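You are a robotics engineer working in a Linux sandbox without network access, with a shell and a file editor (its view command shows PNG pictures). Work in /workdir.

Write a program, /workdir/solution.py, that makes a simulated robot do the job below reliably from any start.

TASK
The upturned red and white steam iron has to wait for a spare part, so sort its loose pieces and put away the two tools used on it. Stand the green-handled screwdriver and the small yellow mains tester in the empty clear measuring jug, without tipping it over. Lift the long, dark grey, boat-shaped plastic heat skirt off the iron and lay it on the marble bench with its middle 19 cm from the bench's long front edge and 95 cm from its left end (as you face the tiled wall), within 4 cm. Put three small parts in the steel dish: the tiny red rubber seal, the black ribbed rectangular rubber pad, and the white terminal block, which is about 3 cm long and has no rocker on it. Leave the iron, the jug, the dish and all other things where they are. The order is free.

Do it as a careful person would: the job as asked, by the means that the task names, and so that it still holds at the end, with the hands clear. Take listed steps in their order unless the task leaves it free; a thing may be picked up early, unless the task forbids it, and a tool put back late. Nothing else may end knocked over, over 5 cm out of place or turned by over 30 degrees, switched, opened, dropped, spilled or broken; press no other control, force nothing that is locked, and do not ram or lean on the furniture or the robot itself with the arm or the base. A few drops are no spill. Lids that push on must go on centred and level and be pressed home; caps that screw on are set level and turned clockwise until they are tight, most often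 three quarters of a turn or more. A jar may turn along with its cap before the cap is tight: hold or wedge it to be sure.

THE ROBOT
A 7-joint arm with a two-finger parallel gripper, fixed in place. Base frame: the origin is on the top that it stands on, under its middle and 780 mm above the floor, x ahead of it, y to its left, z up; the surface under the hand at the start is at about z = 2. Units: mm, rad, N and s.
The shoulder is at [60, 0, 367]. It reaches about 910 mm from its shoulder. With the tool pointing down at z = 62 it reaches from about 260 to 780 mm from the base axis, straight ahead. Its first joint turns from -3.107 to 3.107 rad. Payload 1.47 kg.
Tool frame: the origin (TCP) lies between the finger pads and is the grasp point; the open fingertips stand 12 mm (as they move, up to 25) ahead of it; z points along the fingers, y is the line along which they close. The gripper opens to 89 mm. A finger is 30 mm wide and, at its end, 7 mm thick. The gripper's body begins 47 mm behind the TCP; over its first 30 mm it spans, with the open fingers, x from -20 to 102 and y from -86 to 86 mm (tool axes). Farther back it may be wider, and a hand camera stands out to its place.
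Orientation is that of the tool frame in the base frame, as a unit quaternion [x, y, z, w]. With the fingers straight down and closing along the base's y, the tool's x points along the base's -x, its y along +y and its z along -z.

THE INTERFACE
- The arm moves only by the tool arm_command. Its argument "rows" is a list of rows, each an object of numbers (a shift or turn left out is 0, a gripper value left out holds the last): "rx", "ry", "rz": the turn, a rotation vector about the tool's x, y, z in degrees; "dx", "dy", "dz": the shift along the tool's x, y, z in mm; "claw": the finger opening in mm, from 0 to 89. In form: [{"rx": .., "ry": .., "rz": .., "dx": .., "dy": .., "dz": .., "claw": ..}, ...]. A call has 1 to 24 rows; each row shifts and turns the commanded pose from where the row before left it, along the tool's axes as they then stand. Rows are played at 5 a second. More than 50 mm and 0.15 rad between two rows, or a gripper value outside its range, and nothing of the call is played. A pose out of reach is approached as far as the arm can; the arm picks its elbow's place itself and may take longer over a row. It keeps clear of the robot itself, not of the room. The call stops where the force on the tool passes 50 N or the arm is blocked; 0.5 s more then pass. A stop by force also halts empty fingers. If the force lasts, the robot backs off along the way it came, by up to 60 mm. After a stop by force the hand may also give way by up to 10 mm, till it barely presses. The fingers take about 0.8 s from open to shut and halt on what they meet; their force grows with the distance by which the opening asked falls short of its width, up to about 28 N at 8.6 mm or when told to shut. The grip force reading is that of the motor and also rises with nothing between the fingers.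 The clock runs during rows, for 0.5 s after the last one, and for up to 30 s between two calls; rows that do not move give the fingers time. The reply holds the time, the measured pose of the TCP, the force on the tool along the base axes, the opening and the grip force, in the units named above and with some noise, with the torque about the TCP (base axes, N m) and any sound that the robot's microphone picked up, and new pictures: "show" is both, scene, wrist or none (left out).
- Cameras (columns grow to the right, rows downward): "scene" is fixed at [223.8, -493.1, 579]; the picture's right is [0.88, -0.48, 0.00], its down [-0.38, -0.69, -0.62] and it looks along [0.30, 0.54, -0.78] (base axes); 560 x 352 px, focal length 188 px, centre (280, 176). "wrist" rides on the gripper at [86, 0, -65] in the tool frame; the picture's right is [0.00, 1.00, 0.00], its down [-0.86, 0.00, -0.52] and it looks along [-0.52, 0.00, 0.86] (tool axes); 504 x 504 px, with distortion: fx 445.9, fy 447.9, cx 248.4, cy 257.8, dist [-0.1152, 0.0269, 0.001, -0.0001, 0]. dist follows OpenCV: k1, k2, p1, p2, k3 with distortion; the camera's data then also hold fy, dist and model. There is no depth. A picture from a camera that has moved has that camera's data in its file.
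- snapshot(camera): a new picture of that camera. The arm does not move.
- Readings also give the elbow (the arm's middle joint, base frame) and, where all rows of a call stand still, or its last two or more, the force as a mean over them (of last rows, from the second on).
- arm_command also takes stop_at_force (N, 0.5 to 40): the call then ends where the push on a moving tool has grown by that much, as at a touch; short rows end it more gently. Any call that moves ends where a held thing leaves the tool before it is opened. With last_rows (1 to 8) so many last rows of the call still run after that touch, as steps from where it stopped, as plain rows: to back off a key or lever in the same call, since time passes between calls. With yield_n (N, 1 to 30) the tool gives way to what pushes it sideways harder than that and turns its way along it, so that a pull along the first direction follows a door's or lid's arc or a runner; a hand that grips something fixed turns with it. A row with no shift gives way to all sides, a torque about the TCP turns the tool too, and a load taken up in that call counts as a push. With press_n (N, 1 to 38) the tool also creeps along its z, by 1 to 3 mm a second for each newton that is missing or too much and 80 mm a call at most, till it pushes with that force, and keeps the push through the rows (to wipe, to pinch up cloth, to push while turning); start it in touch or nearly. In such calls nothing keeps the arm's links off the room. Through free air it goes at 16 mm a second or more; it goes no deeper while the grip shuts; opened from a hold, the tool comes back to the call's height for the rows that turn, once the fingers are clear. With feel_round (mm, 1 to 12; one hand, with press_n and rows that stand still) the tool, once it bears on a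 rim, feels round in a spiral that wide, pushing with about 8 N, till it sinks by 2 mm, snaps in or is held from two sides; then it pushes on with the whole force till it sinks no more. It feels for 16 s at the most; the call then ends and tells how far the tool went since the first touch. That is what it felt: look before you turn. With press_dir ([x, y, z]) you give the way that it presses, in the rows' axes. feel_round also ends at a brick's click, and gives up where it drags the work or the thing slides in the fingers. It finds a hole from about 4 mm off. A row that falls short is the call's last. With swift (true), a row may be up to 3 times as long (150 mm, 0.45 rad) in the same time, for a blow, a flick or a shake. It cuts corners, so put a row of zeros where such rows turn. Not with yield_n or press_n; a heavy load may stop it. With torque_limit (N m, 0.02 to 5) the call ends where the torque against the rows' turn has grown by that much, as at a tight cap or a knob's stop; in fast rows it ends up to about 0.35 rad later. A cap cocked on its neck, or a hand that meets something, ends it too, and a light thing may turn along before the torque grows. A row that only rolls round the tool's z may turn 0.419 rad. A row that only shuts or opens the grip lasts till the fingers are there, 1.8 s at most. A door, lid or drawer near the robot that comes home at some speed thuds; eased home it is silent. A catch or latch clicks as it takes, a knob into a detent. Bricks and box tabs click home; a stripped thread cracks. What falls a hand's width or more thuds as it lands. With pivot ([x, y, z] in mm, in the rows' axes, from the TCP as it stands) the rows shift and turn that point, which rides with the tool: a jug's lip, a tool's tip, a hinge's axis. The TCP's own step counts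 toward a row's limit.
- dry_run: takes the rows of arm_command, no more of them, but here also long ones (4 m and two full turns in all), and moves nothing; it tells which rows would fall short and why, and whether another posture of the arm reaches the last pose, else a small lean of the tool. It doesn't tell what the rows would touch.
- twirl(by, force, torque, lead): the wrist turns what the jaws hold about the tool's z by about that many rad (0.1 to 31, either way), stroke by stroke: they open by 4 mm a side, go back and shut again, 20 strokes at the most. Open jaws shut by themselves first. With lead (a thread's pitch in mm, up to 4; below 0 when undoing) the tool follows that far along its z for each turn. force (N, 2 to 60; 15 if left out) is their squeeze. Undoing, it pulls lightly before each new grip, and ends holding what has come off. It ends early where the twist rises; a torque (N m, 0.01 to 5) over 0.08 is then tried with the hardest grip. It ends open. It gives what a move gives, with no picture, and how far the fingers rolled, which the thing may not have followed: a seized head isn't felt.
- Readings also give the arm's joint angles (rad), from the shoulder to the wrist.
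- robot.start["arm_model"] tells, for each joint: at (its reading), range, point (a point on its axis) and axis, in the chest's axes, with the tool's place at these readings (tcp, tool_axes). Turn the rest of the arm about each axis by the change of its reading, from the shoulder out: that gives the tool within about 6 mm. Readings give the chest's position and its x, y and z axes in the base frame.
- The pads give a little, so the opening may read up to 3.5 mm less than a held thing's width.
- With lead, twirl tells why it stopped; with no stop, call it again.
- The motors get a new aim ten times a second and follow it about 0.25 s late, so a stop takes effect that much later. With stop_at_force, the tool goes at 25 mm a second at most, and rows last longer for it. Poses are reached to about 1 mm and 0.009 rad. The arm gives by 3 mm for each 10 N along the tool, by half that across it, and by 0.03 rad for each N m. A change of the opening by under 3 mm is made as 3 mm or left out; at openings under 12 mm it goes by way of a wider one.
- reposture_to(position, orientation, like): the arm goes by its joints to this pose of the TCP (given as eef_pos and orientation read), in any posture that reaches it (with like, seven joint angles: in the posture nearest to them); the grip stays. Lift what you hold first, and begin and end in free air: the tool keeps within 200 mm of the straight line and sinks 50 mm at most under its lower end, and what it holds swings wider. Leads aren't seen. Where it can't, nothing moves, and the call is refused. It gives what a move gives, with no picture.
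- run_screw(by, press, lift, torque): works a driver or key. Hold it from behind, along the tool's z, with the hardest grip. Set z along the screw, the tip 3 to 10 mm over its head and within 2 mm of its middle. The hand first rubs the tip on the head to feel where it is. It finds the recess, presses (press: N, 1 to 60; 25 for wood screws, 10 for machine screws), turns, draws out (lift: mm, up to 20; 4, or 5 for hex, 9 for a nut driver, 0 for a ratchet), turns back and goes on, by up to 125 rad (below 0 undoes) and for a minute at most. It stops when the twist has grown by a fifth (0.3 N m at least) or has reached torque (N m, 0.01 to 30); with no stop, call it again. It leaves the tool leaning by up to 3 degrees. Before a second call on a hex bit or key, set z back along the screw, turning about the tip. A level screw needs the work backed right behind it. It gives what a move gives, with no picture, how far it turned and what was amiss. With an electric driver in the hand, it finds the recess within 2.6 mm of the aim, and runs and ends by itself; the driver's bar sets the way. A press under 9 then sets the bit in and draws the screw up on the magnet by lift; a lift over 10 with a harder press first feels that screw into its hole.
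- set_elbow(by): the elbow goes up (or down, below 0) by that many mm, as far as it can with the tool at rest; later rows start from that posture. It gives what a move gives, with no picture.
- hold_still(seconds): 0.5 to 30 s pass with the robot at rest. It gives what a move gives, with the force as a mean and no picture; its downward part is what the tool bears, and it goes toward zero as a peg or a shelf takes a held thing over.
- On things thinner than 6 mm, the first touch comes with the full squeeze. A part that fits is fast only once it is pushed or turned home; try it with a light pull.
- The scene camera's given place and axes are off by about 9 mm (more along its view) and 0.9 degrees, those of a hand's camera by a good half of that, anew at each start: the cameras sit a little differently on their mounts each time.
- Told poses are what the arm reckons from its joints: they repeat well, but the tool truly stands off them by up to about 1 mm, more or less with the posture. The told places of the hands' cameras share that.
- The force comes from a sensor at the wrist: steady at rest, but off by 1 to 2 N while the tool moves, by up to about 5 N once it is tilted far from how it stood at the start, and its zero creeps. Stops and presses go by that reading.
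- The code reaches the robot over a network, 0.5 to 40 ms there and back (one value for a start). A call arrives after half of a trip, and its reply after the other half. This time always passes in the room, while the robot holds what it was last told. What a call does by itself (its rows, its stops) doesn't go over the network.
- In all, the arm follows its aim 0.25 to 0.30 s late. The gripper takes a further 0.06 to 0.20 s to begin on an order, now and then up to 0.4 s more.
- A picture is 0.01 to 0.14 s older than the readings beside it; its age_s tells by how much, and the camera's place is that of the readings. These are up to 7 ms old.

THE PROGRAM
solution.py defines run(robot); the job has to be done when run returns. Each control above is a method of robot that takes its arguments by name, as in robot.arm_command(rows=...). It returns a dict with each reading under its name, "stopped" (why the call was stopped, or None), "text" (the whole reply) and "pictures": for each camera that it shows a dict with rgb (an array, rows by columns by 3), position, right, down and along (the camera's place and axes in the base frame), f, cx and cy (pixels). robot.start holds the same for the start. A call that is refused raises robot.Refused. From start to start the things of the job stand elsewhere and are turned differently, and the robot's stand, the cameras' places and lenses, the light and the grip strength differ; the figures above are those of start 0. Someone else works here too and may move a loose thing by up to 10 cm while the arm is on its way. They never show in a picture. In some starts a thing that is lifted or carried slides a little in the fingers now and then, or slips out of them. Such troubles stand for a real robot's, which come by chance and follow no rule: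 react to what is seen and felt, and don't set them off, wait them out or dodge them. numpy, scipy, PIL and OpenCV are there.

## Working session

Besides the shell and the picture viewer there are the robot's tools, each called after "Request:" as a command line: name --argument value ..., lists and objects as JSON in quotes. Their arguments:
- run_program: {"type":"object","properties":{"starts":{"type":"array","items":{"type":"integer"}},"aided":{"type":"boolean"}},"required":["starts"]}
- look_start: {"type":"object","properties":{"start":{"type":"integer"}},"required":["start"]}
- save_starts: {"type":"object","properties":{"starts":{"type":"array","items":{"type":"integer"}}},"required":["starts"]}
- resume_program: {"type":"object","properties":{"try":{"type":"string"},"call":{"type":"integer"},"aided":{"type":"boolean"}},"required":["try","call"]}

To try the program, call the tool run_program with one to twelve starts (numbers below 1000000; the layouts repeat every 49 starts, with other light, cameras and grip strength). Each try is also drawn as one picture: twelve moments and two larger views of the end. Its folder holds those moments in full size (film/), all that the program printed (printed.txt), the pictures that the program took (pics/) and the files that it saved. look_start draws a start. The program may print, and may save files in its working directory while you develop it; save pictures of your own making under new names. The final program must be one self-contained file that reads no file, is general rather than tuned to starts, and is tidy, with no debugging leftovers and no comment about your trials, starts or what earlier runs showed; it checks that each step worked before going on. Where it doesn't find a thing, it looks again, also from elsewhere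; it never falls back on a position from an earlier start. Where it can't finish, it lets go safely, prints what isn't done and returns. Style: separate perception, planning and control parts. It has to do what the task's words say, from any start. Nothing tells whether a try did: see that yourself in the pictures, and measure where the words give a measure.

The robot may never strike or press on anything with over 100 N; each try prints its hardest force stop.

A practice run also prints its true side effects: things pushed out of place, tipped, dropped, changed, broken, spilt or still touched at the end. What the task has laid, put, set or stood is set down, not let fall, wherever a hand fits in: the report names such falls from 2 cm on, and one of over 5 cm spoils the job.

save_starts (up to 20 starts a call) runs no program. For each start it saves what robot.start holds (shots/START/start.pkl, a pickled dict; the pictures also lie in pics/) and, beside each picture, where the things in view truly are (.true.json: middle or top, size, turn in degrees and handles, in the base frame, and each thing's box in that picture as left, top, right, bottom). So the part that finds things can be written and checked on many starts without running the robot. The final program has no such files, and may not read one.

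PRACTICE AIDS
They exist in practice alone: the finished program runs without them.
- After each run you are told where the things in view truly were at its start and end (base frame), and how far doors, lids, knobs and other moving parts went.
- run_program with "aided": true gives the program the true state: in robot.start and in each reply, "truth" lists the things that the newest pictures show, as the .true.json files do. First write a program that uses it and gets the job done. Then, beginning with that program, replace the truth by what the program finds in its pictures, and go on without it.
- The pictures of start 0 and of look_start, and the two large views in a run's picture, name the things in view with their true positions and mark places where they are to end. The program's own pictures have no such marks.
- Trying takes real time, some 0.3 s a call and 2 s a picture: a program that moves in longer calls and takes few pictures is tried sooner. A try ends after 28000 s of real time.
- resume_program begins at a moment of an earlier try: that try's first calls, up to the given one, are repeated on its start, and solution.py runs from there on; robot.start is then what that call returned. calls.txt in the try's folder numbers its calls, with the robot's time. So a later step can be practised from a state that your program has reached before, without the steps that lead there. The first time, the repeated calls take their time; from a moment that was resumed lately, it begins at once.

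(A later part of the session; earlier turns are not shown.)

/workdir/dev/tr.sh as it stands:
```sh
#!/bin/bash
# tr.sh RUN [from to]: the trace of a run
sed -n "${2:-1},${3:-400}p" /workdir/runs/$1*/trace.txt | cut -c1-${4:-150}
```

Request:
run_program --starts '[1,2,16,35]' --aided true

```text
start 1: the program ran to its end; ended at 577 s after 390 calls; force stops 0; side effects: none; picture: runs/017_start1/film.png
truly, at the start (base frame, mm): green screwdriver middle [363.0, 90.0, 17.0], turned 45.0 degrees; measuring jug middle [579.0, -331.0, 75.0], turned -45.0 degrees; yellow mains tester middle [463.0, -209.0, 9.0], turned -45.0 degrees; iron heat skirt middle [648.0, 175.0, 161.0], turned 102.0 degrees; bench front strip top [323.0, -313.0, 0.0], turned -45.0 degrees; red steam seal middle [542.0, -73.0, 6.0], turned -99.0 degrees; steel parts dish middle [375.0, -80.0, 23.0], turned 136.0 degrees; black ribbed rubber pad middle [358.0, -336.0, 6.0], turned 137.0 degrees; terminal block middle [604.0, -123.0, 8.0], turned 133.0 degrees; bit case lid middle [480.0, 197.0, 39.0], turned to -0.0 degrees (shut 0.0, open 165.0); skirt's neutral contact middle [647.0, 83.0, 153.0], slid to -0.0 (shut 0.0, open 2.0); screwdriver bit case middle [472.0, 201.0, 30.0], turned -18.0 degrees; small screw middle [494.0, 135.0, 29.0], turned 165.0 degrees; skirt's live contact middle [686.0, 92.0, 153.0], slid to -0.0 (shut 0.0, open 2.0); large fibre router back antenna middle [596.0, 356.0, 90.0], turned to 17.7 degrees (shut 18.0, open 95.0); black cord clamp middle [542.0, 165.0, 29.0], turned -4.0 degrees
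truly, at the end (base frame, mm): green screwdriver middle [576.0, -332.0, 105.0], turned -148.0 degrees; measuring jug middle [579.0, -331.0, 75.0], turned -45.0 degrees; yellow mains tester middle [569.0, -351.0, 69.0], turned 179.0 degrees; iron heat skirt middle [291.0, -201.0, 13.0], turned -40.0 degrees; bench front strip top [323.0, -313.0, 0.0], turned -45.0 degrees; red steam seal middle [542.0, -73.0, 6.0], turned -99.0 degrees; steel parts dish middle [375.0, -80.0, 23.0], turned 136.0 degrees; black ribbed rubber pad middle [399.0, -77.0, 22.0], turned 90.0 degrees; terminal block middle [354.0, -60.0, 22.0], turned -180.0 degrees; black rag middle [778.0, -246.0, 19.0], its own corners [[652.0, -140.0, 5.0], [821.0, -416.0, 5.0], [905.0, -331.0, 5.0], [750.0, -72.0, 29.0]], 56% lying open; iron soleplate middle [600.0, -15.0, 35.0], turned -167.0 degrees; small screw middle [780.0, -106.0, 29.0], turned -95.0 degrees
truly, parts that move: bit case lid turns from 0 (shut) to 165 (open) degrees: -0 at the start, -0 to -0 on the way, -0 at the end; skirt's neutral contact slides from 0 (shut) to 2 (open) mm: -0 at the start, -0 to -0 on the way, -0 at the end; skirt's live contact slides from 0 (shut) to 2 (open) mm: -0 at the start, -0 to -0 on the way, -0 at the end; large fibre router back antenna turns from 18 (shut) to 95 (open) degrees: 17.7 at the start, 17.7 to 17.7 on the way, 17.7 at the end; round modem antenna turns from 85 (shut) to 95 (open) degrees: 85.1 at the start, 85.1 to 85.1 on the way, 85.1 at the end; steel terminal screw turns from 0 (shut) to 1080 (open) degrees: 0 at the start, 0 to 0 on the way, 0 at the end; top right small parts cabinet drawer slides from 0 (shut) to 125 (open) mm: 0 at the start, 0 to 0 on the way, 0 at the end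; large fibre router power button slides from 0 (shut) to 2 (open) mm: -0 at the start, -0 to -0 on the way, -0 at the end
99 the fingers met something over the white terminal block | 154 the fingers met something over the red rubber seal | 171 the fingers met something over the red rubber seal | 188 the fingers met something over the red rubber seal | 207 the fingers met something over the red rubber seal | 428 the fingers met something over the red rubber seal | ...14 | 567 the fingers met something over the red rubber seal | 576 Not done: the red rubber seal is not seen in its place. cpu 121

start 2: the program ran to its end; ended at 377 s after 253 calls; force stops 0; side effects: none; picture: runs/017_start2/film.png
truly, at the start (base frame, mm): green screwdriver middle [393.0, 70.0, 17.0], turned 90.0 degrees; measuring jug middle [843.0, -75.0, 75.0], turned 0.0 degrees; yellow mains tester middle [675.0, -71.0, 9.0], turned 0.0 degrees; iron heat skirt middle [534.0, 332.0, 161.0], turned 147.0 degrees; bench front strip top [650.0, -243.0, 0.0], turned 0.0 degrees; red steam seal middle [705.0, 84.0, 6.0], turned -26.0 degrees; steel parts dish middle [469.0, -52.0, 23.0], turned 81.0 degrees; black ribbed rubber pad middle [569.0, -302.0, 6.0], turned -120.0 degrees; terminal block middle [613.0, 11.0, 8.0], turned 59.0 degrees; skirt's neutral contact middle [599.0, 266.0, 153.0], slid to -0.0 (shut 0.0, open 2.0); skirt's live contact middle [620.0, 300.0, 153.0], slid to -0.0 (shut 0.0, open 2.0); small screw middle [454.0, 194.0, 29.0], turned -150.0 degrees; iron heel cover middle [543.0, 192.0, 34.0], turned -22.0 degrees
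truly, at the end (base frame, mm): green screwdriver middle [843.0, -71.0, 105.0], turned -56.0 degrees; measuring jug middle [843.0, -75.0, 75.0], turned 0.0 degrees; yellow mains tester middle [859.0, -94.0, 71.0], turned -120.0 degrees; iron heat skirt middle [548.0, -199.0, 13.0], turned -180.0 degrees; bench front strip top [650.0, -243.0, 0.0], turned 0.0 degrees; steel parts dish middle [469.0, -52.0, 23.0], turned 81.0 degrees; black ribbed rubber pad middle [492.0, -55.0, 22.0], turned -90.0 degrees; terminal block middle [447.0, -35.0, 22.0], turned 1.0 degrees; skirt's live contact middle [638.0, -179.0, 5.0], slid to -0.0 (shut 0.0, open 2.0); black rag middle [925.0, 126.0, 19.0], its own corners [[760.0, 112.0, 5.0], [1075.0, 36.0, 5.0], [1074.0, 156.0, 5.0], [782.0, 229.0, 29.0]], 56% lying open; iron soleplate middle [635.0, 163.0, 35.0], turned -123.0 degrees
truly, parts that move: skirt's neutral contact slides from 0 (shut) to 2 (open) mm: -0 at the start, -0 to -0 on the way, -0 at the end; skirt's live contact slides from 0 (shut) to 2 (open) mm: -0 at the start, -0 to -0 on the way, -0 at the end; round modem antenna turns from 85 (shut) to 95 (open) degrees: 85.1 at the start, 85.1 to 85.1 on the way, 85.1 at the end; large fibre router back antenna turns from 18 (shut) to 95 (open) degrees: 17.7 at the start, 17.7 to 17.7 on the way, 17.7 at the end; bit case lid turns from 0 (shut) to 165 (open) degrees: -0 at the start, -0 to -0 on the way, -0 at the end; pliers handle turns from 0 (shut) to 32 (open) degrees: 0 at the start, 0 to 0 on the way, 0 at the end; large fibre router front antenna turns from 4 (shut) to 95 (open) degrees: 4.4 at the start, 4.4 to 4.4 on the way, 4.4 at the end; steel terminal screw turns from 0 (shut) to 1080 (open)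 degrees: 0 at the start, 0 to 0 on the way, 0 at the end
63 the black rubber pad slipped from the fingers | 149 the red rubber seal slipped from the fingers | 377 All is put away. cpu 50

start 16: the program ran to its end; ended at 400 s after 280 calls; force stops 0; side effects: none; picture: runs/017_start16/film.png
truly, at the start (base frame, mm): green screwdriver middle [193.0, 320.0, 17.0], turned 90.0 degrees; measuring jug middle [643.0, 175.0, 75.0], turned 0.0 degrees; yellow mains tester middle [475.0, 179.0, 9.0], turned 0.0 degrees; iron heat skirt middle [334.0, 582.0, 161.0], turned 147.0 degrees; bench front strip top [450.0, 7.0, 0.0], turned 0.0 degrees; red steam seal middle [479.0, 291.0, 6.0], turned -52.0 degrees; steel parts dish middle [298.0, 199.0, 23.0], turned -83.0 degrees; black ribbed rubber pad middle [454.0, 49.0, 6.0], turned -113.0 degrees; terminal block middle [439.0, 293.0, 8.0], turned 67.0 degrees
truly, at the end (base frame, mm): green screwdriver middle [635.0, 187.0, 105.0], turned -33.0 degrees; measuring jug middle [642.0, 175.0, 75.0], turned -1.0 degrees; yellow mains tester middle [628.0, 210.0, 70.0], turned -1.0 degrees; iron heat skirt middle [349.0, 56.0, 13.0], turned 179.0 degrees; bench front strip top [450.0, 7.0, 0.0], turned 0.0 degrees; steel parts dish middle [298.0, 199.0, 23.0], turned -83.0 degrees; black ribbed rubber pad middle [317.0, 200.0, 22.0], turned -90.0 degrees; terminal block middle [274.0, 183.0, 22.0], turned 180.0 degrees; skirt's live contact middle [439.0, 75.0, 5.0], slid to -0.0 (shut 0.0, open 2.0); skirt's neutral contact middle [438.0, 35.0, 5.0], slid to -0.0 (shut 0.0, open 2.0); black rag middle [725.0, 376.0, 19.0], its own corners [[560.0, 362.0, 5.0], [875.0, 286.0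, 5.0], [874.0, 406.0, 5.0], [582.0, 479.0, 29.0]], 56% lying open; iron soleplate middle [435.0, 413.0, 35.0], turned -123.0 degrees
truly, parts that move: skirt's neutral contact slides from 0 (shut) to 2 (open) mm: -0 at the start, -0 to -0 on the way, -0 at the end; skirt's live contact slides from 0 (shut) to 2 (open) mm: -0 at the start, -0 to -0 on the way, -0 at the end; bit case lid turns from 0 (shut) to 165 (open) degrees: -0 at the start, -0 to -0 on the way, -0 at the end; large fibre router back antenna turns from 18 (shut) to 95 (open) degrees: 17.7 at the start, 17.7 to 17.7 on the way, 17.7 at the end; steel terminal screw turns from 0 (shut) to 1080 (open) degrees: 0 at the start, 0 to 0 on the way, 0 at the end; brass terminal screw turns from 0 (shut) to 1080 (open) degrees: 360 at the start, 360 to 360 on the way, 360 at the end; pliers handle turns from 0 (shut) to 32 (open) degrees: 0 at the start, 0 to 0 on the way, 0 at the end; round modem antenna turns from 85 (shut) to 95 (open) degrees: 85.1 at the start, 85.1 to 85.1 on the way, 85.1 at the end
82 the white terminal block is no longer where it was | 93 the white terminal block is no longer where it was | 103 the white terminal block is no longer where it was | 115 the white terminal block is no longer where it was | 300 there is no clear way to take the heat skirt | 306 there is no clear way to take the heat skirt | 400 All is put away. cpu 69

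start 35: the program ran to its end; ended at 583 s after 408 calls; force stops 0; side effects: none; picture: runs/017_start35/film.png
truly, at the start (base frame, mm): green screwdriver middle [443.0, 70.0, 17.0], turned 90.0 degrees; measuring jug middle [893.0, -75.0, 75.0], turned 0.0 degrees; yellow mains tester middle [725.0, -71.0, 9.0], turned 0.0 degrees; iron heat skirt middle [584.0, 332.0, 161.0], turned 147.0 degrees; bench front strip top [700.0, -243.0, 0.0], turned 0.0 degrees; red steam seal middle [771.0, 34.0, 6.0], turned -50.0 degrees; steel parts dish middle [560.0, -20.0, 23.0], turned 0.0 degrees; black ribbed rubber pad middle [560.0, -134.0, 7.0], turned -166.0 degrees; terminal block middle [762.0, 74.0, 8.0], turned 61.0 degrees
truly, at the end (base frame, mm): green screwdriver middle [888.0, -63.0, 105.0], turned -14.0 degrees; measuring jug middle [893.0, -75.0, 75.0], turned 0.0 degrees; yellow mains tester middle [908.0, -87.0, 70.0], turned -121.0 degrees; iron heat skirt middle [601.0, -185.0, 21.0], turned 175.0 degrees; bench front strip top [700.0, -243.0, 0.0], turned 0.0 degrees; steel parts dish middle [560.0, -20.0, 23.0], turned 0.0 degrees; skirt's live contact middle [692.0, -173.0, 13.0], slid to -0.0 (shut 0.0, open 2.0); black rag middle [975.0, 126.0, 19.0], its own corners [[810.0, 112.0, 5.0], [1125.0, 36.0, 5.0], [1124.0, 156.0, 5.0], [832.0, 229.0, 29.0]], 56% lying open; iron soleplate middle [685.0, 163.0, 35.0], turned -123.0 degrees
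truly, parts that move: skirt's neutral contact slides from 0 (shut) to 2 (open) mm: -0 at the start, -0 to -0 on the way, -0 at the end; skirt's live contact slides from 0 (shut) to 2 (open) mm: -0 at the start, -0 to -0 on the way, -0 at the end; round modem antenna turns from 85 (shut) to 95 (open) degrees: 85.1 at the start, 85.1 to 85.1 on the way, 85.1 at the end; large fibre router back antenna turns from 18 (shut) to 95 (open) degrees: 17.7 at the start, 17.7 to 17.7 on the way, 17.7 at the end; bit case lid turns from 0 (shut) to 165 (open) degrees: -0 at the start, -0 to -0 on the way, -0 at the end; steel terminal screw turns from 0 (shut) to 1080 (open) degrees: 0 at the start, 0 to 0 on the way, 0 at the end; large fibre router front antenna turns from 4 (shut) to 95 (open) degrees: 4.4 at the start, 4.4 to 4.4 on the way, 4.4 at the end; pliers handle turns from 0 (shut) to 32 (open) degrees: 0 at the start, 0 to 0 on the way, 0 at the end
98 the fingers did not close on the black rubber pad | 115 the fingers did not close on the black rubber pad | 132 the fingers did not close on the black rubber pad | 149 the fingers did not close on the black rubber pad | 385 there is no clear way to go | 473 the fingers did not close on the black rubber pad | ...14 | 568 there is no clear way to take the black rubber pad | 583 Not done: the black rubber pad is not seen in its place. cpu 84
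```

```bash
cd /workdir/dev; ./tr.sh 017_start1/ 1 48 | grep -v "grasps\|holds"; echo; grep -n -B3 "no longer\|no clear" ../runs/017_start16/trace.txt | cut -c1-130 | head -22; echo; ./tr.sh 017_start35 4 26 | grep -v "grasps\|holds"
```

```text
21-   75 sight white #15 x1: (438 295 2) 66° m0.13 ERR (-1 2) 
22-   75   grasps 3 
23-   82   follow #16: (439 294 2) 66° m0.53 (26.0, 11.0, 17.0) ERR (-0 1) 
24:   82 >> the white terminal block is no longer where it was
25-   86 sight white #17 x1: (439 295 2) 66° m0.17 ERR (-0 2) 
26-   86   grasps 3 
27-   93   follow #18: (439 294 2) 66° m0.55 (26.0, 11.0, 17.0) ERR (-0 1) 
28:   93 >> the white terminal block is no longer where it was
29-   97 sight white #19 x1: (439 294 2) 66° m0.21 ERR (-0 1) 
30-   97   grasps 3 
31-  103   follow #20: (439 293 2) 66° m0.52 (26.0, 11.0, 17.0) ERR (-0 0) 
32:  103 >> the white terminal block is no longer where it was
33-  108 sight white #21 x1: (439 294 2) 66° m0.18 ERR (-0 1) 
34-  108   grasps 3 
35-  115   follow #22: (439 294 2) 66° m0.54 (26.0, 11.0, 17.0) ERR (-0 1) 
36:  115 >> the white terminal block is no longer where it was
--
67-  294   !! off posture (-26 2 42 114 -47 60 76) want (83 6 0 110 -50 50 75) 
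68-  300 sight heat skirt #42 x2: (334 582 149) 147° m0.16 ERR (-0 0) 
69-  300   skirt error 533 
70:  300 >> there is no clear way to take the heat skirt
71-  306 sight heat skirt #44 x2: (334 582 150) 147° m0.14 ERR (0 0) 

   26 leads black rubber pad:  
   26 leads white terminal block: (764 76 2) 64° m0.28 ERR (2 2) 
   26 leads red rubber seal: (772 36 2) -153° m0.44 ERR (1 2) 
   26 leads yellow mains tester: (726 -68 9) -91° m0.54 ERR (1 3) 
   26 leads green screwdriver: (442 72 16) 0° m0.29 ERR (-1 2) 
   26 survey done, mat (288 258) edge (-0 -368 0) -0.0 mount [ 1.3 -0.6 -1.1  1.2 -0.  -0.4] [4s]
   30 sight steel dish #8 x1: (562 -19 2) 0° m0.07 ERR (2 1) 
   35 sight measuring jug #10 x2: (894 -72 2) 0° m0.36 ERR (1 3) 
   59 leads heat skirt: (585 334 150) 148° m0.43 ERR (1 2) 
   59 leads black rubber pad:  
   59 leads white terminal block: (764 76 2) 62° m0.27 ERR (2 2) 
   59 leads red rubber seal: (772 35 2) 71° m0.37 ERR (1 1) 
   59 leads yellow mains tester: (725 -69 9) -91° m0.46 ERR (0 2) 
   59 leads green screwdriver: (443 73 16) 1° m0.29 ERR (0 3) 
   59 survey done, mat (288 258) edge (-0 -368 0) -0.0 mount [ 1.3 -0.5 -0.9  1.2 -0.  -0.4] 
   69 sight black #18 x1: None 
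   72 sight steel dish #19 x1: (560 -19 2) 0° m-0.09 ERR (0 1) 
   72   in dish #19 black: False 
   75   in dish #20 black: False 
   81   in dish #21 black: False 
   83 sight black #22 x1: (385 -345 0) 0° m0.58 ERR (-175 -211) 
   89   follow #23: (385 -347 0) -0° m0.58 ERR (-175 -213) sed: can't read /workdir/runs/017_start1/*/trace.txt: No such file or directory
```

```bash
cd /workdir; cat /tmp/fake.txt | tail -70; wc -l dev/parts/*.py; ls runs | tail -20
```

```text
   94 dev/parts/00_head.py
  187 dev/parts/05_models.py
  195 dev/parts/10_camera.py
  148 dev/parts/20_bench.py
  248 dev/parts/30_things.py
  225 dev/parts/35_scene.py
  157 dev/parts/40_kinematics.py
  298 dev/parts/50_plan.py
   76 dev/parts/60_control.py
  416 dev/parts/70_job.py
 2044 total
008_start0
009_start0
009_start1
010_start0
010_start1
010_start2
011_start0
011_start2
012_start0
013_start1
013_start16
013_start2
013_start5
014_start0
015_start0
016_start0
017_start1
017_start16
017_start2
017_start35
```

```bash
cd /workdir; wc -l runs/017_start1/trace.txt; grep -n '>>' runs/017_start1/trace.txt; cat runs/017_start1/printed.txt | tail -30
```

```text
145 runs/017_start1/trace.txt
25:   99 >> the fingers met something over the white terminal block
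39:  154 >> the fingers met something over the red rubber seal
44:  171 >> the fingers met something over the red rubber seal
49:  188 >> the fingers met something over the red rubber seal
54:  207 >> the fingers met something over the red rubber seal
96:  428 >> the fingers met something over the red rubber seal
101:  446 >> the fingers met something over the red rubber seal
106:  466 >> the fingers met something over the red rubber seal
111:  485 >> the fingers met something over the red rubber seal
122:  512 >> the fingers met something over the red rubber seal
127:  529 >> the fingers met something over the red rubber seal
132:  547 >> the fingers met something over the red rubber seal
137:  567 >> the fingers met something over the red rubber seal
144:  576 >> Not done: the red rubber seal is not seen in its place.
99 the fingers met something over the white terminal block | 154 the fingers met something over the red rubber seal | 171 the fingers met something over the red rubber seal | 188 the fingers met something over the red rubber seal | 207 the fingers met something over the red rubber seal | 428 the fingers met something over the red rubber seal | ...14 | 567 the fingers met something over the red rubber seal | 576 Not done: the red rubber seal is not seen in its place. cpu 121
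```

```bash
cd /workdir; ps aux | grep -c fake.py; ps aux | grep fake.py | head -3; sed -n 1,60p runs/017_start1/trace.txt | cut -c1-200
```

```text
4
   34 leads steel dish: (378 -80 2) 0° m-0.00 ERR (3 0) 
   34 leads measuring jug: (585 -315 2) 0° m0.37 ERR (6 16) 
   34 leads heat skirt: (649 175 150) 100° m0.44 ERR (1 -0) 
   34 leads black rubber pad: (360 -335 0) -43° m0.34 ERR (2 1) 
   34 leads white terminal block: (606 -121 2) 134° m0.19 ERR (2 2) | (686 -344 2) -44° m0.66 ERR (82 -221) | (188 174 0) -158° m0.86 (26.0, 11.0, 17.0) ERR (-416 297) 
   34 leads red rubber seal: (544 -72 2) 10° m0.33 ERR (2 1) 
   34 leads yellow mains tester: (465 -207 9) -135° m0.43 ERR (2 2) 
   34 leads green screwdriver: (364 93 16) -45° m0.26 ERR (1 3) 
   34 survey done, mat (32 257) edge (-82 -82 0) -45.0 mount [-0.1  0.3 -2.7 -0.8 -1.5  1. ] [6s]
   43 sight steel dish #10 x1: (377 -79 2) 0° m-0.21 ERR (2 1) 
   49 sight measuring jug #12 x2: (582 -328 2) -40° m0.33 ERR (3 3) 
   52 sight black #13 x1: (359 -335 0) -43° m0.42 ERR (1 1) 
   52   grasps 3 
   60   follow #14: (361 -336 0) -43° m0.64 ERR (3 0) 
   65   down p(361 -336 23) z(0 0 -100) x(73 -68 0) c1.5 q(-48 21 -0 133 0 26 -6) short -0.9 
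   68   holds w 33.7 
   72   follow #15: (377 -80 2) 0° m-0.21 ERR (2 -0) 
   77   down p(399 -80 42) z(0 0 -100) x(-0 -100 0) c0.8 q(-13 11 -0 154 0 15 77) short -1.2 
   85 sight steel dish #16 x1: (377 -79 2) 0° m-0.16 ERR (2 1) 
   85   in dish #16 black: (23 3 14) m0.19 
   87 sight white #17 x1: (606 -122 2) 134° m0.16 ERR (2 1) 
   87   grasps 3 
   94   follow #18: (606 -122 2) 133° m0.24 ERR (2 1) 
   98   down p(604 -123 28) z(10 9 -99) x(-72 -68 -14) c2.9 q(-15 32 -0 113 14 31 110) short 22.2 
   99 >> the fingers met something over the white terminal block
  103 sight white #19 x1: (606 -122 2) 134° m0.20 ERR (2 1) 
  103   grasps 3 
  111   follow #20: (605 -122 2) 133° m0.54 ERR (1 1) 
  116   down p(607 -123 28) z(-9 10 -99) x(68 -72 -14) c4.9 q(-14 41 -1 95 6 51 28) short 0.5 
  118   holds w 16.6 
  123   follow #21: (377 -79 2) 0° m-0.16 ERR (2 1) 
  128   down p(357 -59 44) z(-14 0 -99) x(99 -0 -14) c1.3 q(-12 7 1 156 -4 25 -7) short -0.8 
  139 sight steel dish #22 x1: (377 -80 2) 0° m-0.15 ERR (2 0) 
  139   in dish #22 white: (-21 20 14) m-0.09 
  141 sight red #23 x1: (545 -72 2) -141° m0.53 ERR (3 1) 
  141   grasps 3 
  149   follow #24: (544 -72 2) -81° m0.68 ERR (2 1) 
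  153   down p(544 -72 27) z(0 0 -100) x(-36 -93 0) c1.4 q(-8 25 -0 124 0 31 103) short 28.0 
  154 >> the fingers met something over the red rubber seal
  158 sight red #25 x1: (544 -72 2) 2° m0.47 ERR (2 1) 
  158   grasps 3 
  166   follow #26: (544 -72 2) -81° m0.64 ERR (2 1) 
  170   down p(544 -72 27) z(0 0 -100) x(-46 -89 0) c1.4 q(-8 25 -0 124 0 30 109) short 27.9 
  171 >> the fingers met something over the red rubber seal
  176 sight red #27 x1: (544 -72 2) -148° m0.53 ERR (2 1) 
  176   grasps 3 
  183   follow #28: (544 -72 2) -80° m0.68 ERR (2 1) 
  187   down p(544 -72 27) z(0 0 -100) x(-47 -88 0) c1.4 q(-8 25 -0 124 0 30 110) short 27.8 
  188 >> the fingers met something over the red rubber seal
  193 sight red #29 x1: (544 -72 2) -142° m0.48 ERR (2 1) 
  193   grasps 3 [5s]
  202   follow #30: (544 -72 2) -140° m0.69 ERR (2 1) 
  206   down p(544 -72 27) z(0 0 -100) x(-37 -93 0) c1.4 q(-8 25 -0 124 0 30 104) short 27.8 
  207 >> the fingers met something over the red rubber seal
  211 sight yellow #31 x1: (465 -208 9) -136° m0.39 ERR (2 1) 
  211   grasps 2 [7s]
  222   follow #32: (465 -209 9) -135° m0.38 ERR (2 0) 
  227   down p(503 -170 30) z(-45 -45 -77) x(-54 -54 64) c3.2 q(-5 47 3 92 -32 74 150) short -0.1 
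  229   holds w 13.3 [7s]
  233 sight measuring jug #33 x1: (569 -331 2) -96° m0.53 ERR (-10 -0) 
```

```bash
cd /workdir/dev/parts; cat 00_head.py 60_control.py 70_job.py
```

```text
"""Tidy up round the upturned steam iron.

The seal, the terminal block and the rubber pad go into the steel dish, the two tools are
stood in the measuring jug, and the heat skirt is laid at a measured place on the bench.

Parts: geometry helpers, perception, planning, control, and the job that ties them together.
Units are mm, rad and N in the robot's base frame, where the bench top is z = 0.
"""
import itertools
from dataclasses import dataclass, field, replace
from functools import cached_property

import cv2
import numpy as np
from scipy import ndimage, optimize, spatial
from scipy.spatial.transform import Rotation

# ======================================================================================
# Geometry helpers
# ======================================================================================

UP = np.array([0.0, 0.0, 1.0])
DEG = np.pi / 180


def unit(v):
    v = np.asarray(v, float)
    return v / np.linalg.norm(v, axis=-1, keepdims=True)


def turn(rotvec):
    return cv2.Rodrigues(np.asarray(rotvec, float))[0]


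def rotvec_of(matrix):
    return Rotation.from_matrix(matrix).as_rotvec()


def heading(angle):
    return np.array([np.cos(angle), np.sin(angle), 0.0])


def bearing(v):
    return float(np.arctan2(v[1], v[0]))


def at_height(p, z):
    return np.array([p[0], p[1], z], float)


def flat_distance(a, b):
    return float(np.hypot(a[0] - b[0], a[1] - b[1]))


def wrap(angle, period=2 * np.pi):
    return (angle + period / 2) % period - period / 2


def frame_from(z, x):
    """Axes (as columns) with the given z, and an x as near to the given one as can be."""
    z = unit(z)
    x = unit(x - z * np.dot(x, z))
    return np.column_stack([x, np.cross(z, x), z])


@dataclass
class Pose:
    p: np.ndarray
    R: np.ndarray

    def __call__(self, points):
        return np.asarray(points, float) @ self.R.T + self.p

    def __mul__(self, other):
        return Pose(self(other.p), self.R @ other.R)

    def inverse(self):
        return Pose(-self.R.T @ self.p, self.R.T)

    def shifted(self, by):
        return Pose(self.p + by, self.R)

    def toward(self, other, share):
        step = rotvec_of(self.R.T @ other.R) * share
        return Pose(self.p + (other.p - self.p) * share, self.R @ turn(step))

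    def angle_to(self, other):
        return float(np.linalg.norm(rotvec_of(self.R.T @ other.R)))


def upright(p, yaw):
    return Pose(np.array(p, float), turn(UP * yaw))


# ======================================================================================
# Control
# ======================================================================================

class Setback(Exception):
    """A step did not work; the job looks again and tries anew."""


class NoWay(Setback):
    """The arm has no clear way to where it should go."""


class Arm:
    """Moves the arm and the fingers, and keeps the newest readings."""

    def __init__(self, robot):
        self.robot = robot
        self.reading = robot.start

    @property
    def pose(self):
        return Pose(np.array(self.reading["eef_pos"], float), Rotation.from_quat(self.reading["orientation"]).as_matrix())

    @property
    def q(self):
        return np.array(self.reading["joint angles"], float)

    @property
    def opening(self):
        return float(self.reading["grip_width"])

    def _note(self, reply):
        self.reading = reply
        return reply["stopped"]

    def _play(self, poses, **options):
        """Take the hand through the poses, one to a row; gives why it ended early, or None."""
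        rows = []
        for last, pose in zip([self.pose] + poses, poses):
            step = last.inverse() * pose
            rows.append(dict(zip(("dx", "dy", "dz", "rx", "ry", "rz"), map(float, [*step.p, *rotvec_of(step.R) / DEG]))))
        for first in range(0, len(rows), 24):
            stop = self._note(self.robot.arm_command(rows=rows[first:first + 24], **options))
            if stop:
                return stop
        return None

    @staticmethod
    def _line(start, goal, speed):
        count = int(max(np.linalg.norm(goal.p - start.p) / (speed / 5), start.angle_to(goal) / 0.1)) + 1
        return [start.toward(goal, (i + 1) / count) for i in range(count)]

    def glide(self, goal, speed=150.0, guard=None):
        """Move the hand in a straight line; gives why it ended early, or None."""
        return self._play(self._line(self.pose, goal, speed), **({"stop_at_force": guard} if guard else {}))

    def swing(self, kinematics, q):
        """Go by the joints to the posture; where the robot won't, lead the hand along the same way."""
        pose = kinematics.pose(q)
        try:
            return self._note(self.robot.reposture_to(
                position=pose.p.tolist(), orientation=Rotation.from_matrix(pose.R).as_quat().tolist(), like=q.tolist()))
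        except self.robot.Refused:
            marks = [self.pose] + [kinematics.pose(between) for between in np.linspace(self.q, q, 5)[1:]]
            return self._play([step for a, b in zip(marks, marks[1:]) for step in self._line(a, b, 180.0)])

    def grip(self, opening):
        self._note(self.robot.arm_command(rows=[{"claw": float(np.clip(opening, 0, WIDE_OPEN))}]))

    def wait(self, seconds):
        self._note(self.robot.hold_still(seconds=seconds))

    def picture(self):
        return self.robot.snapshot(camera="wrist")["pictures"]["wrist"]


# ======================================================================================
# The job: moving with a load, looking, handling, and the sequence
# ======================================================================================

TOUCH = 4.0     # N


@dataclass
class Hold:
    """What the hand holds, how it sits in the hand, and the grasp that took it."""
    thing: object
    pose: Pose
    size: tuple
    width: float
    taken_by: Reach

    @property
    def load(self):
        return placed(self.pose, self.thing.boxes(self.size))


class Mover:
    """Takes the hand along clear routes, and notices when its load is gone."""

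    def __init__(self, robot, scene):
        self.arm = Arm(robot)
        self.kinematics = Kinematics(robot.start)
        self.planner = Planner(self.kinematics)
        self.scene = scene
        self.hold = None

    def obstacles(self, without=None, guessed=True):
        return Obstacles(self.scene.clouds(without, guessed))

    def _check_hold(self):
        if self.hold and self.arm.opening < 0.55 * self.hold.width:
            hold, self.hold = self.hold, None
            self.scene.lose(hold.thing, at_height((self.arm.pose * hold.pose)(hold.thing.middle), 10))
            raise Setback(f"the {hold.thing.name} slipped from the fingers")

    def glide(self, goal, speed=120.0, guard=None):
        stop = self.arm.glide(goal, speed, guard)
        self._check_hold()
        return stop

    def note_bump(self, boxes):
        """Remember that one of these boxes of the hand has just met something."""
        self.scene.bumps.append(self.arm.pose(box_points(boxes, 15)))

    def _follow(self, route, stride=0.8):
        """Go through the route's postures in short legs, so that the arm keeps to it; tells whether it did."""
        for a, b in zip(route, route[1:]):
            legs = np.linspace(a, b, int(np.abs(b - a).max() / stride) + 2)
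            for last, q in zip(legs, legs[1:]):
                stop = self.arm.swing(self.kinematics, q)
                self._check_hold()
                if stop:
                    self.note_bump(finger_boxes(self.arm.opening) + palm_boxes(self.arm.opening))
                    self.arm.swing(self.kinematics, last)
                    raise Setback(f"the arm was stopped on its way ({stop})")
                if np.abs(self.arm.q - q).max() > 0.35:
                    return False
        return True

    def travel(self, choices, obstacles):
        """Go to the hovering pose of the first of the chosen ways that has a clear route; gives that way."""
        for way in choices:
            route = self.planner.route(self.arm.q, way.q, obstacles, self.arm.opening, self.hold.load if self.hold else ())
            if route and self._follow(route):
                return way
        raise NoWay("there is no clear way to go")

    def feel_down(self, way, guarded, beyond):
        """Go from hovering to the way's end or a little beyond, feeling for a touch over the last stretch.

        Gives by how much the hand stayed short of the end. A first touch is tried again to be sure of it.
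        """
        line = way.pose.p - way.hover.p
        down = unit(line)

        def short():
            return float((way.pose.p - self.arm.pose.p) @ down)

        def touches(end, speed):
            return self.glide(way.pose.shifted(end * down), speed, TOUCH) is not None

        if not self.glide(way.pose.shifted(-down * min(guarded, np.linalg.norm(line)))):
            if not (touches(-8, 25.0) and touches(-8, 25.0)) and touches(beyond, 12.0) and short() > 3:
                touches(beyond, 12.0)
        return short()


class Lookout:
    """Moves the hand camera about to find things and to check results."""

    def __init__(self, mover, scene):
        self.mover, self.scene = mover, scene
        self.arm, self.shoulder = mover.arm, mover.kinematics.shoulder
        self.mount = Mount()
        self.surveys = 0

    def view(self):
        view = View(self.arm.picture(), self.mount, self.arm.opening)
        if self.mover.hold is None:
            if len(self.mount.seen) < 20:
                self.mount.learn(view)
            if self.scene.bench:
                self.scene.bench.add(view)
        return view

    def look(self, ways):
        """A view from the best of the camera poses, as a list that is empty if none can be reached."""
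        hold, obstacles = self.mover.hold, self.mover.obstacles()
        if hold:
            ways = [replace(way, opening=hold.width, load=hold.load) for way in ways]
        try:
            self.mover.travel(self.mover.planner.choose(ways, obstacles, self.arm.q, need=20, wish=40, most=4), obstacles)
        except NoWay:
            return []
        if hold is None and self.arm.opening < WIDE_OPEN - 5:
            self.arm.grip(WIDE_OPEN)
        return [self.view()]

    def look_at(self, target, distance, sways):
        return [view for sway in sways for view in self.look(close_views(target, distance, self.shoulder, sway))]

    def survey(self):
        """Look the bench over from high up, each time from other places, and gather leads to what is not found yet."""
        scene, shift = self.scene, (0, 11, -9, 5)[self.surveys % 4]
        self.surveys += 1
        views, edge = [], scene.bench and scene.bench.edge
        for azimuth, radius, lean, roll in SURVEY_STOPS:
            way = wide_view(self.shoulder, azimuth + shift, radius, lean, roll)
            if edge is None and len(views) >= 3:
                edge, _ = find_front_edge(views) or (None, None)
            if -150 < edge.inverse()(way.pose(HAND_CAMERA.p))[1] < WORK_DEPTH - 150 if edge else azimuth < 35:
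                views += self.look([way])
        if scene.bench is None:
            front = find_front_edge(views)
            if front is None:
                raise Setback("the bench's front edge was not found")
            scene.bench = Bench(*front, views)
        for thing in (DISH, JUG, SKIRT) + PARTS + TOOLS:
            if thing not in scene.places and thing not in scene.stowed:
                scene.gather_leads(thing, views)

    def measure_left_end(self):
        """Find the bench's left end, if possible in two views that agree."""
        bench, found = self.scene.bench, []
        for distance, swing in ((500, 115), (500, 135), (300, 110), (700, 130), (400, 95), (650, 110)):
            for view in self.look(corner_views(bench.edge, self.shoulder, distance, swing)):
                found += [x for x in [find_left_end(view, bench.edge)] if x is not None]
            agreeing = [x for x in found if abs(x - found[-1]) < 20]
            if len(agreeing) >= 2:
                found = agreeing
                break
        if not found:
            raise Setback("the bench's left end was not found")
        bench.corner = bench.edge * upright((np.median(found), 0, 0), 0)

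    def inspect(self, thing, near, sways=None):
        """Look closely round the point; if the thing is there, notes its place and gives the views."""
        views = self.look_at(near, thing.look_from, sways or ((-13, 13) if thing in (JUG, SKIRT) else (8,)))
        sighting = self.scene.sight(thing, views, near) if views else None
        if sighting:
            self.scene.note(thing, sighting)
        return views if sighting else None

    def _places_to_look(self, thing):
        """Points round which to look for the thing, and from which sides: where it last was, then ever more widely."""
        scene = self.scene

        def leads():
            while scene.leads.get(thing):
                yield scene.leads[thing][0].pose(thing.middle), None
                scene.leads[thing].pop(0)

        last = scene.places[thing].pose(thing.middle) if thing in scene.places else scene.lost_at.get(thing)
        if last is not None:
            yield last, None
            yield last, (-20, 20)
            scene.lose(thing, last)
            scene.gather_leads(thing, self.look_at(last, 480, (-12, 12)))
        yield from leads()
        if self.mover.hold is None:
            self.survey()
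            yield from leads()
        if thing in PARTS:
            for spot in scene.bench.edge([(x, y, 0) for x in range(100, 900, 190) for y in (130, 300, 450)]):
                if 250 < flat_distance(spot, self.shoulder) < 830:
                    yield spot, None

    def locate(self, thing):
        """Find the thing anew; gives the close views that show it, or None if it turns out to be put away."""
        for count, (near, sways) in enumerate(self._places_to_look(thing)):
            views = self.inspect(thing, near, sways)
            if views:
                return views
            if count == 0 and thing in PARTS + TOOLS and self.put_away([thing]):
                return None
        raise Setback(f"the {thing.name} was not found")

    def is_still_there(self, vessel):
        """Whether the dish or jug is where it was, as far as the camera shows it from here."""
        view = self.view()
        if not self.scene.shows_well(vessel, view):
            return True
        seen = self.scene.follow_up(vessel, view)
        return seen is not None and flat_distance(seen.pose.p, self.scene.places[vessel].pose.p) < 7

    def put_away(self, things):
        """Which of the things are seen to be where the task wants them."""
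        found = self._in_dish(set(things) & set(PARTS)) | self._in_jug(set(things) & set(TOOLS))
        if SKIRT in things and self.locate(SKIRT) and self.scene.skirt_error() < 0.7 * SKIRT_TOLERANCE:
            found.add(SKIRT)
        return found

    def _in_dish(self, parts):
        found = set()
        for sway in (None, -18, 24):
            if found < parts:
                views = self.locate(DISH) if sway is None else self.look_at(
                    self.scene.places[DISH].pose(DISH.middle), DISH.look_from - 50, (sway,))
                found |= {part for view in views for part in parts - found if self.scene.part_in_dish(part, view)}
        return found

    def _in_jug(self, tools):
        found = set()
        for sways in (None, (-26, 0, 26)):
            if found < tools:
                views = self.locate(JUG) if sways is None else self.look_at(
                    self.scene.places[JUG].pose(JUG.middle), JUG.look_from + 90, sways)
                found |= {tool for tool in tools - found
                          if any(self.scene.tool_in_jug(tool, pair) for pair in itertools.combinations(views, 2))}
        return found


class Handler:
    """Picks things up and sets them down, looking once more before each."""

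    # By vessel: the stretch over which to feel for a touch, how far to go beyond the planned end,
    # and how far short of it a touch still counts as the floor.
    FEELING = {DISH: (60, 4, 9), JUG: (200, 6, 22), None: (45, 3, 14)}

    def __init__(self, mover, lookout, scene):
        self.mover, self.lookout, self.scene = mover, lookout, scene
        self.arm, self.planner = mover.arm, mover.planner

    def _set_downs(self, thing, held, width, size):
        places = self.scene.places
        if thing in PARTS:
            return dish_set_downs(thing, held, width, places[DISH].pose, self.scene.contents(DISH), size)
        if thing in TOOLS:
            return jug_set_downs(thing, held, places[JUG].pose, self.scene.contents(JUG))
        return skirt_set_downs(held, self.scene.bench.corner)

    def _grasps(self, thing):
        """Clear grasps that leave a way to set the thing down, best first, and the obstacles they heed."""
        place = self.scene.places[thing]
        ways = (part_grasps(thing, place.pose, place.size) if thing in PARTS else
                tool_grasps(thing, place.pose) if thing in TOOLS else skirt_grasps(place.pose))
        for guessed, need in ((True, 2.5), (True, 0.5), (False, 0.5)):
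            obstacles, good = self.mover.obstacles(thing, guessed), []
            for way in self.planner.choose(ways, obstacles, self.arm.q, need, most=12):
                if len(good) < (8 if thing in TOOLS else 3):
                    set_downs = self._set_downs(thing, way.pose.inverse() * place.pose, way.width, place.size)
                    good += [replace(way, cost=way.cost + set_down.cost)
                             for set_down in self.planner.choose(set_downs, obstacles, way.q, need, most=1)]
            if good:
                return sorted(good, key=lambda way: way.cost), obstacles
        raise NoWay(f"there is no clear way to take the {thing.name}")

    def pick_up(self, thing):
        mover, planned = self.mover, self.scene.places[thing]
        choices, obstacles = self._grasps(thing)
        way = mover.travel(choices, mover.obstacles())
        self.arm.grip(way.opening)
        seen = self.scene.follow_up(thing, self.lookout.view())
        if seen is None or seen.size != planned.size:
            raise Setback(f"the {thing.name} is no longer where it was")
        change = correction(thing, planned.pose, seen.pose)
        way = replace(way, pose=change * way.pose, hover=change * way.hover, away=change * way.away)
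        if np.linalg.norm(rotvec_of(change.R)) > 20 * DEG or self.planner.hand_gap(way, obstacles, -2.0) < -2.0:
            raise Setback(f"the {thing.name} has shifted")
        if mover.feel_down(way, 48, 0) > 3.5:
            mover.note_bump(finger_boxes(way.opening)[::2])
            mover.glide(way.hover)
            raise Setback(f"the fingers met something over the {thing.name}")
        self.arm.grip(0)
        if not max(2.0, way.width - 5.5) < self.arm.opening < way.width + 4:
            self.arm.grip(way.opening)
            mover.glide(way.hover)
            raise Setback(f"the fingers did not close on the {thing.name}")
        mover.hold = Hold(thing, self.arm.pose.inverse() * change * planned.pose, planned.size, self.arm.opening, way)
        del self.scene.places[thing]
        mover.glide(way.away, 70.0)

    def _release(self, way):
        hold, self.mover.hold = self.mover.hold, None
        self.scene.note(hold.thing, Sighting(self.arm.pose * hold.pose, 1.0, hold.size))
        self.arm.grip(way.opening)
        self.arm.wait(0.5)
        self.mover.glide(way.away or way.hover, 60.0)

    def _find_again(self, vessel):
        near = self.scene.places[vessel].pose(vessel.middle)
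        views = self.lookout.inspect(vessel, near, (8,)) or self.lookout.locate(vessel)
        for part in set(self.scene.stowed) & set(PARTS) if vessel is DISH else ():
            self.scene.part_in_dish(part, views[-1])

    def set_down(self):
        """Carry the held thing to its place, and let go when it stands there."""
        mover, hold = self.mover, self.mover.hold
        vessel, met = vessel_for(hold.thing), []
        guarded, beyond, slack = self.FEELING[vessel]
        for turn_ in range(4):
            if vessel is JUG or (vessel and turn_):
                self._find_again(vessel)
            obstacles = Obstacles(self.scene.clouds() + met)
            ways = self._set_downs(hold.thing, hold.pose, hold.width, hold.size)
            way = mover.travel(self.planner.choose(ways, obstacles, self.arm.q, most=4) or
                               self.planner.choose(ways, obstacles, self.arm.q, need=0.3, most=4), obstacles)
            if vessel and not self.lookout.is_still_there(vessel):
                continue
            if mover.feel_down(way, guarded, beyond) < slack + 6 * (turn_ >= 2):
                return self._release(way)
            touched = self.arm.pose(box_points(hold.load, 10))
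            met.append(touched[touched[:, 2] < touched[:, 2].min() + 5])
            mover.glide(way.hover, 70.0)
        raise Setback(f"the {hold.thing.name} could not be set down")

    def let_go_safely(self):
        """Lay what is still held back where it came from, or else right below, and lift the hand off the bench."""
        mover = self.mover
        if mover.hold:
            taken, obstacles = mover.hold.taken_by, mover.obstacles(guessed=False)
            way = replace(taken, hover=taken.away, away=taken.hover)
            try:
                mover.travel(self.planner.choose([way], obstacles, self.arm.q, need=-10), obstacles)
            except NoWay:
                here = self.arm.pose
                way = replace(way, pose=here.shifted(-UP * lowest(placed(here, mover.hold.load))), hover=here, away=here)
            mover.feel_down(way, np.inf, 1)
            self._release(way)
        if self.arm.pose.p[2] < 80:
            mover.glide(self.arm.pose.shifted(UP * (90 - self.arm.pose.p[2])), 60.0)


class Job:
    """Small parts first, as they may lie in the way of the rest; the short tool before the long one."""

    THINGS = PARTS + TOOLS + (SKIRT,)
    ROUNDS, ATTEMPTS = 3, 4

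    def __init__(self, robot):
        self.scene = Scene()
        self.mover = Mover(robot, self.scene)
        self.lookout = Lookout(self.mover, self.scene)
        self.handler = Handler(self.mover, self.lookout, self.scene)
        self.done = set()

    def prepare(self, thing):
        """Make sure of the bench and of the place that the thing goes to."""
        scene, lookout = self.scene, self.lookout
        if scene.bench is None:
            lookout.survey()
            for vessel in (DISH, JUG):
                self.guarded(lookout.locate, vessel)
        if thing is SKIRT and scene.bench.corner is None:
            lookout.measure_left_end()
        if thing is not SKIRT and vessel_for(thing) not in scene.places:
            lookout.locate(vessel_for(thing))

    def put_away(self, thing):
        self.prepare(thing)
        if self.lookout.locate(thing) and not (thing is SKIRT and self.scene.skirt_error() < 0.7 * SKIRT_TOLERANCE):
            self.handler.pick_up(thing)
            self.handler.set_down()
            if not self.lookout.put_away([thing]):
                raise Setback(f"the {thing.name} is not seen in its place")
        self.done.add(thing)

    def check_again(self, thing_group):
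        things = self.done & set(thing_group)
        self.done -= things
        self.done |= self.lookout.put_away(things)

    def guarded(self, step, *arguments):
        """Run a step; after a setback, say so and get the hand empty and clear."""
        try:
            step(*arguments)
        except Setback as setback:
            print(setback)
            for _ in range(3):
                try:
                    return self.handler.let_go_safely()
                except Setback as another:
                    print(another)

    def run(self):
        for _ in range(self.ROUNDS):
            for thing, _ in itertools.product(self.THINGS, range(self.ATTEMPTS)):
                if thing not in self.done:
                    self.guarded(self.put_away, thing)
            for group in (PARTS, TOOLS):
                self.guarded(self.check_again, group)
            if len(self.done) == len(self.THINGS):
                print("All is put away.")
                return
        for thing in self.THINGS:
            if thing not in self.done:
                print(f"Not done: the {thing.name} is not seen in its place.")


def run(robot):
    Job(robot).run()
```

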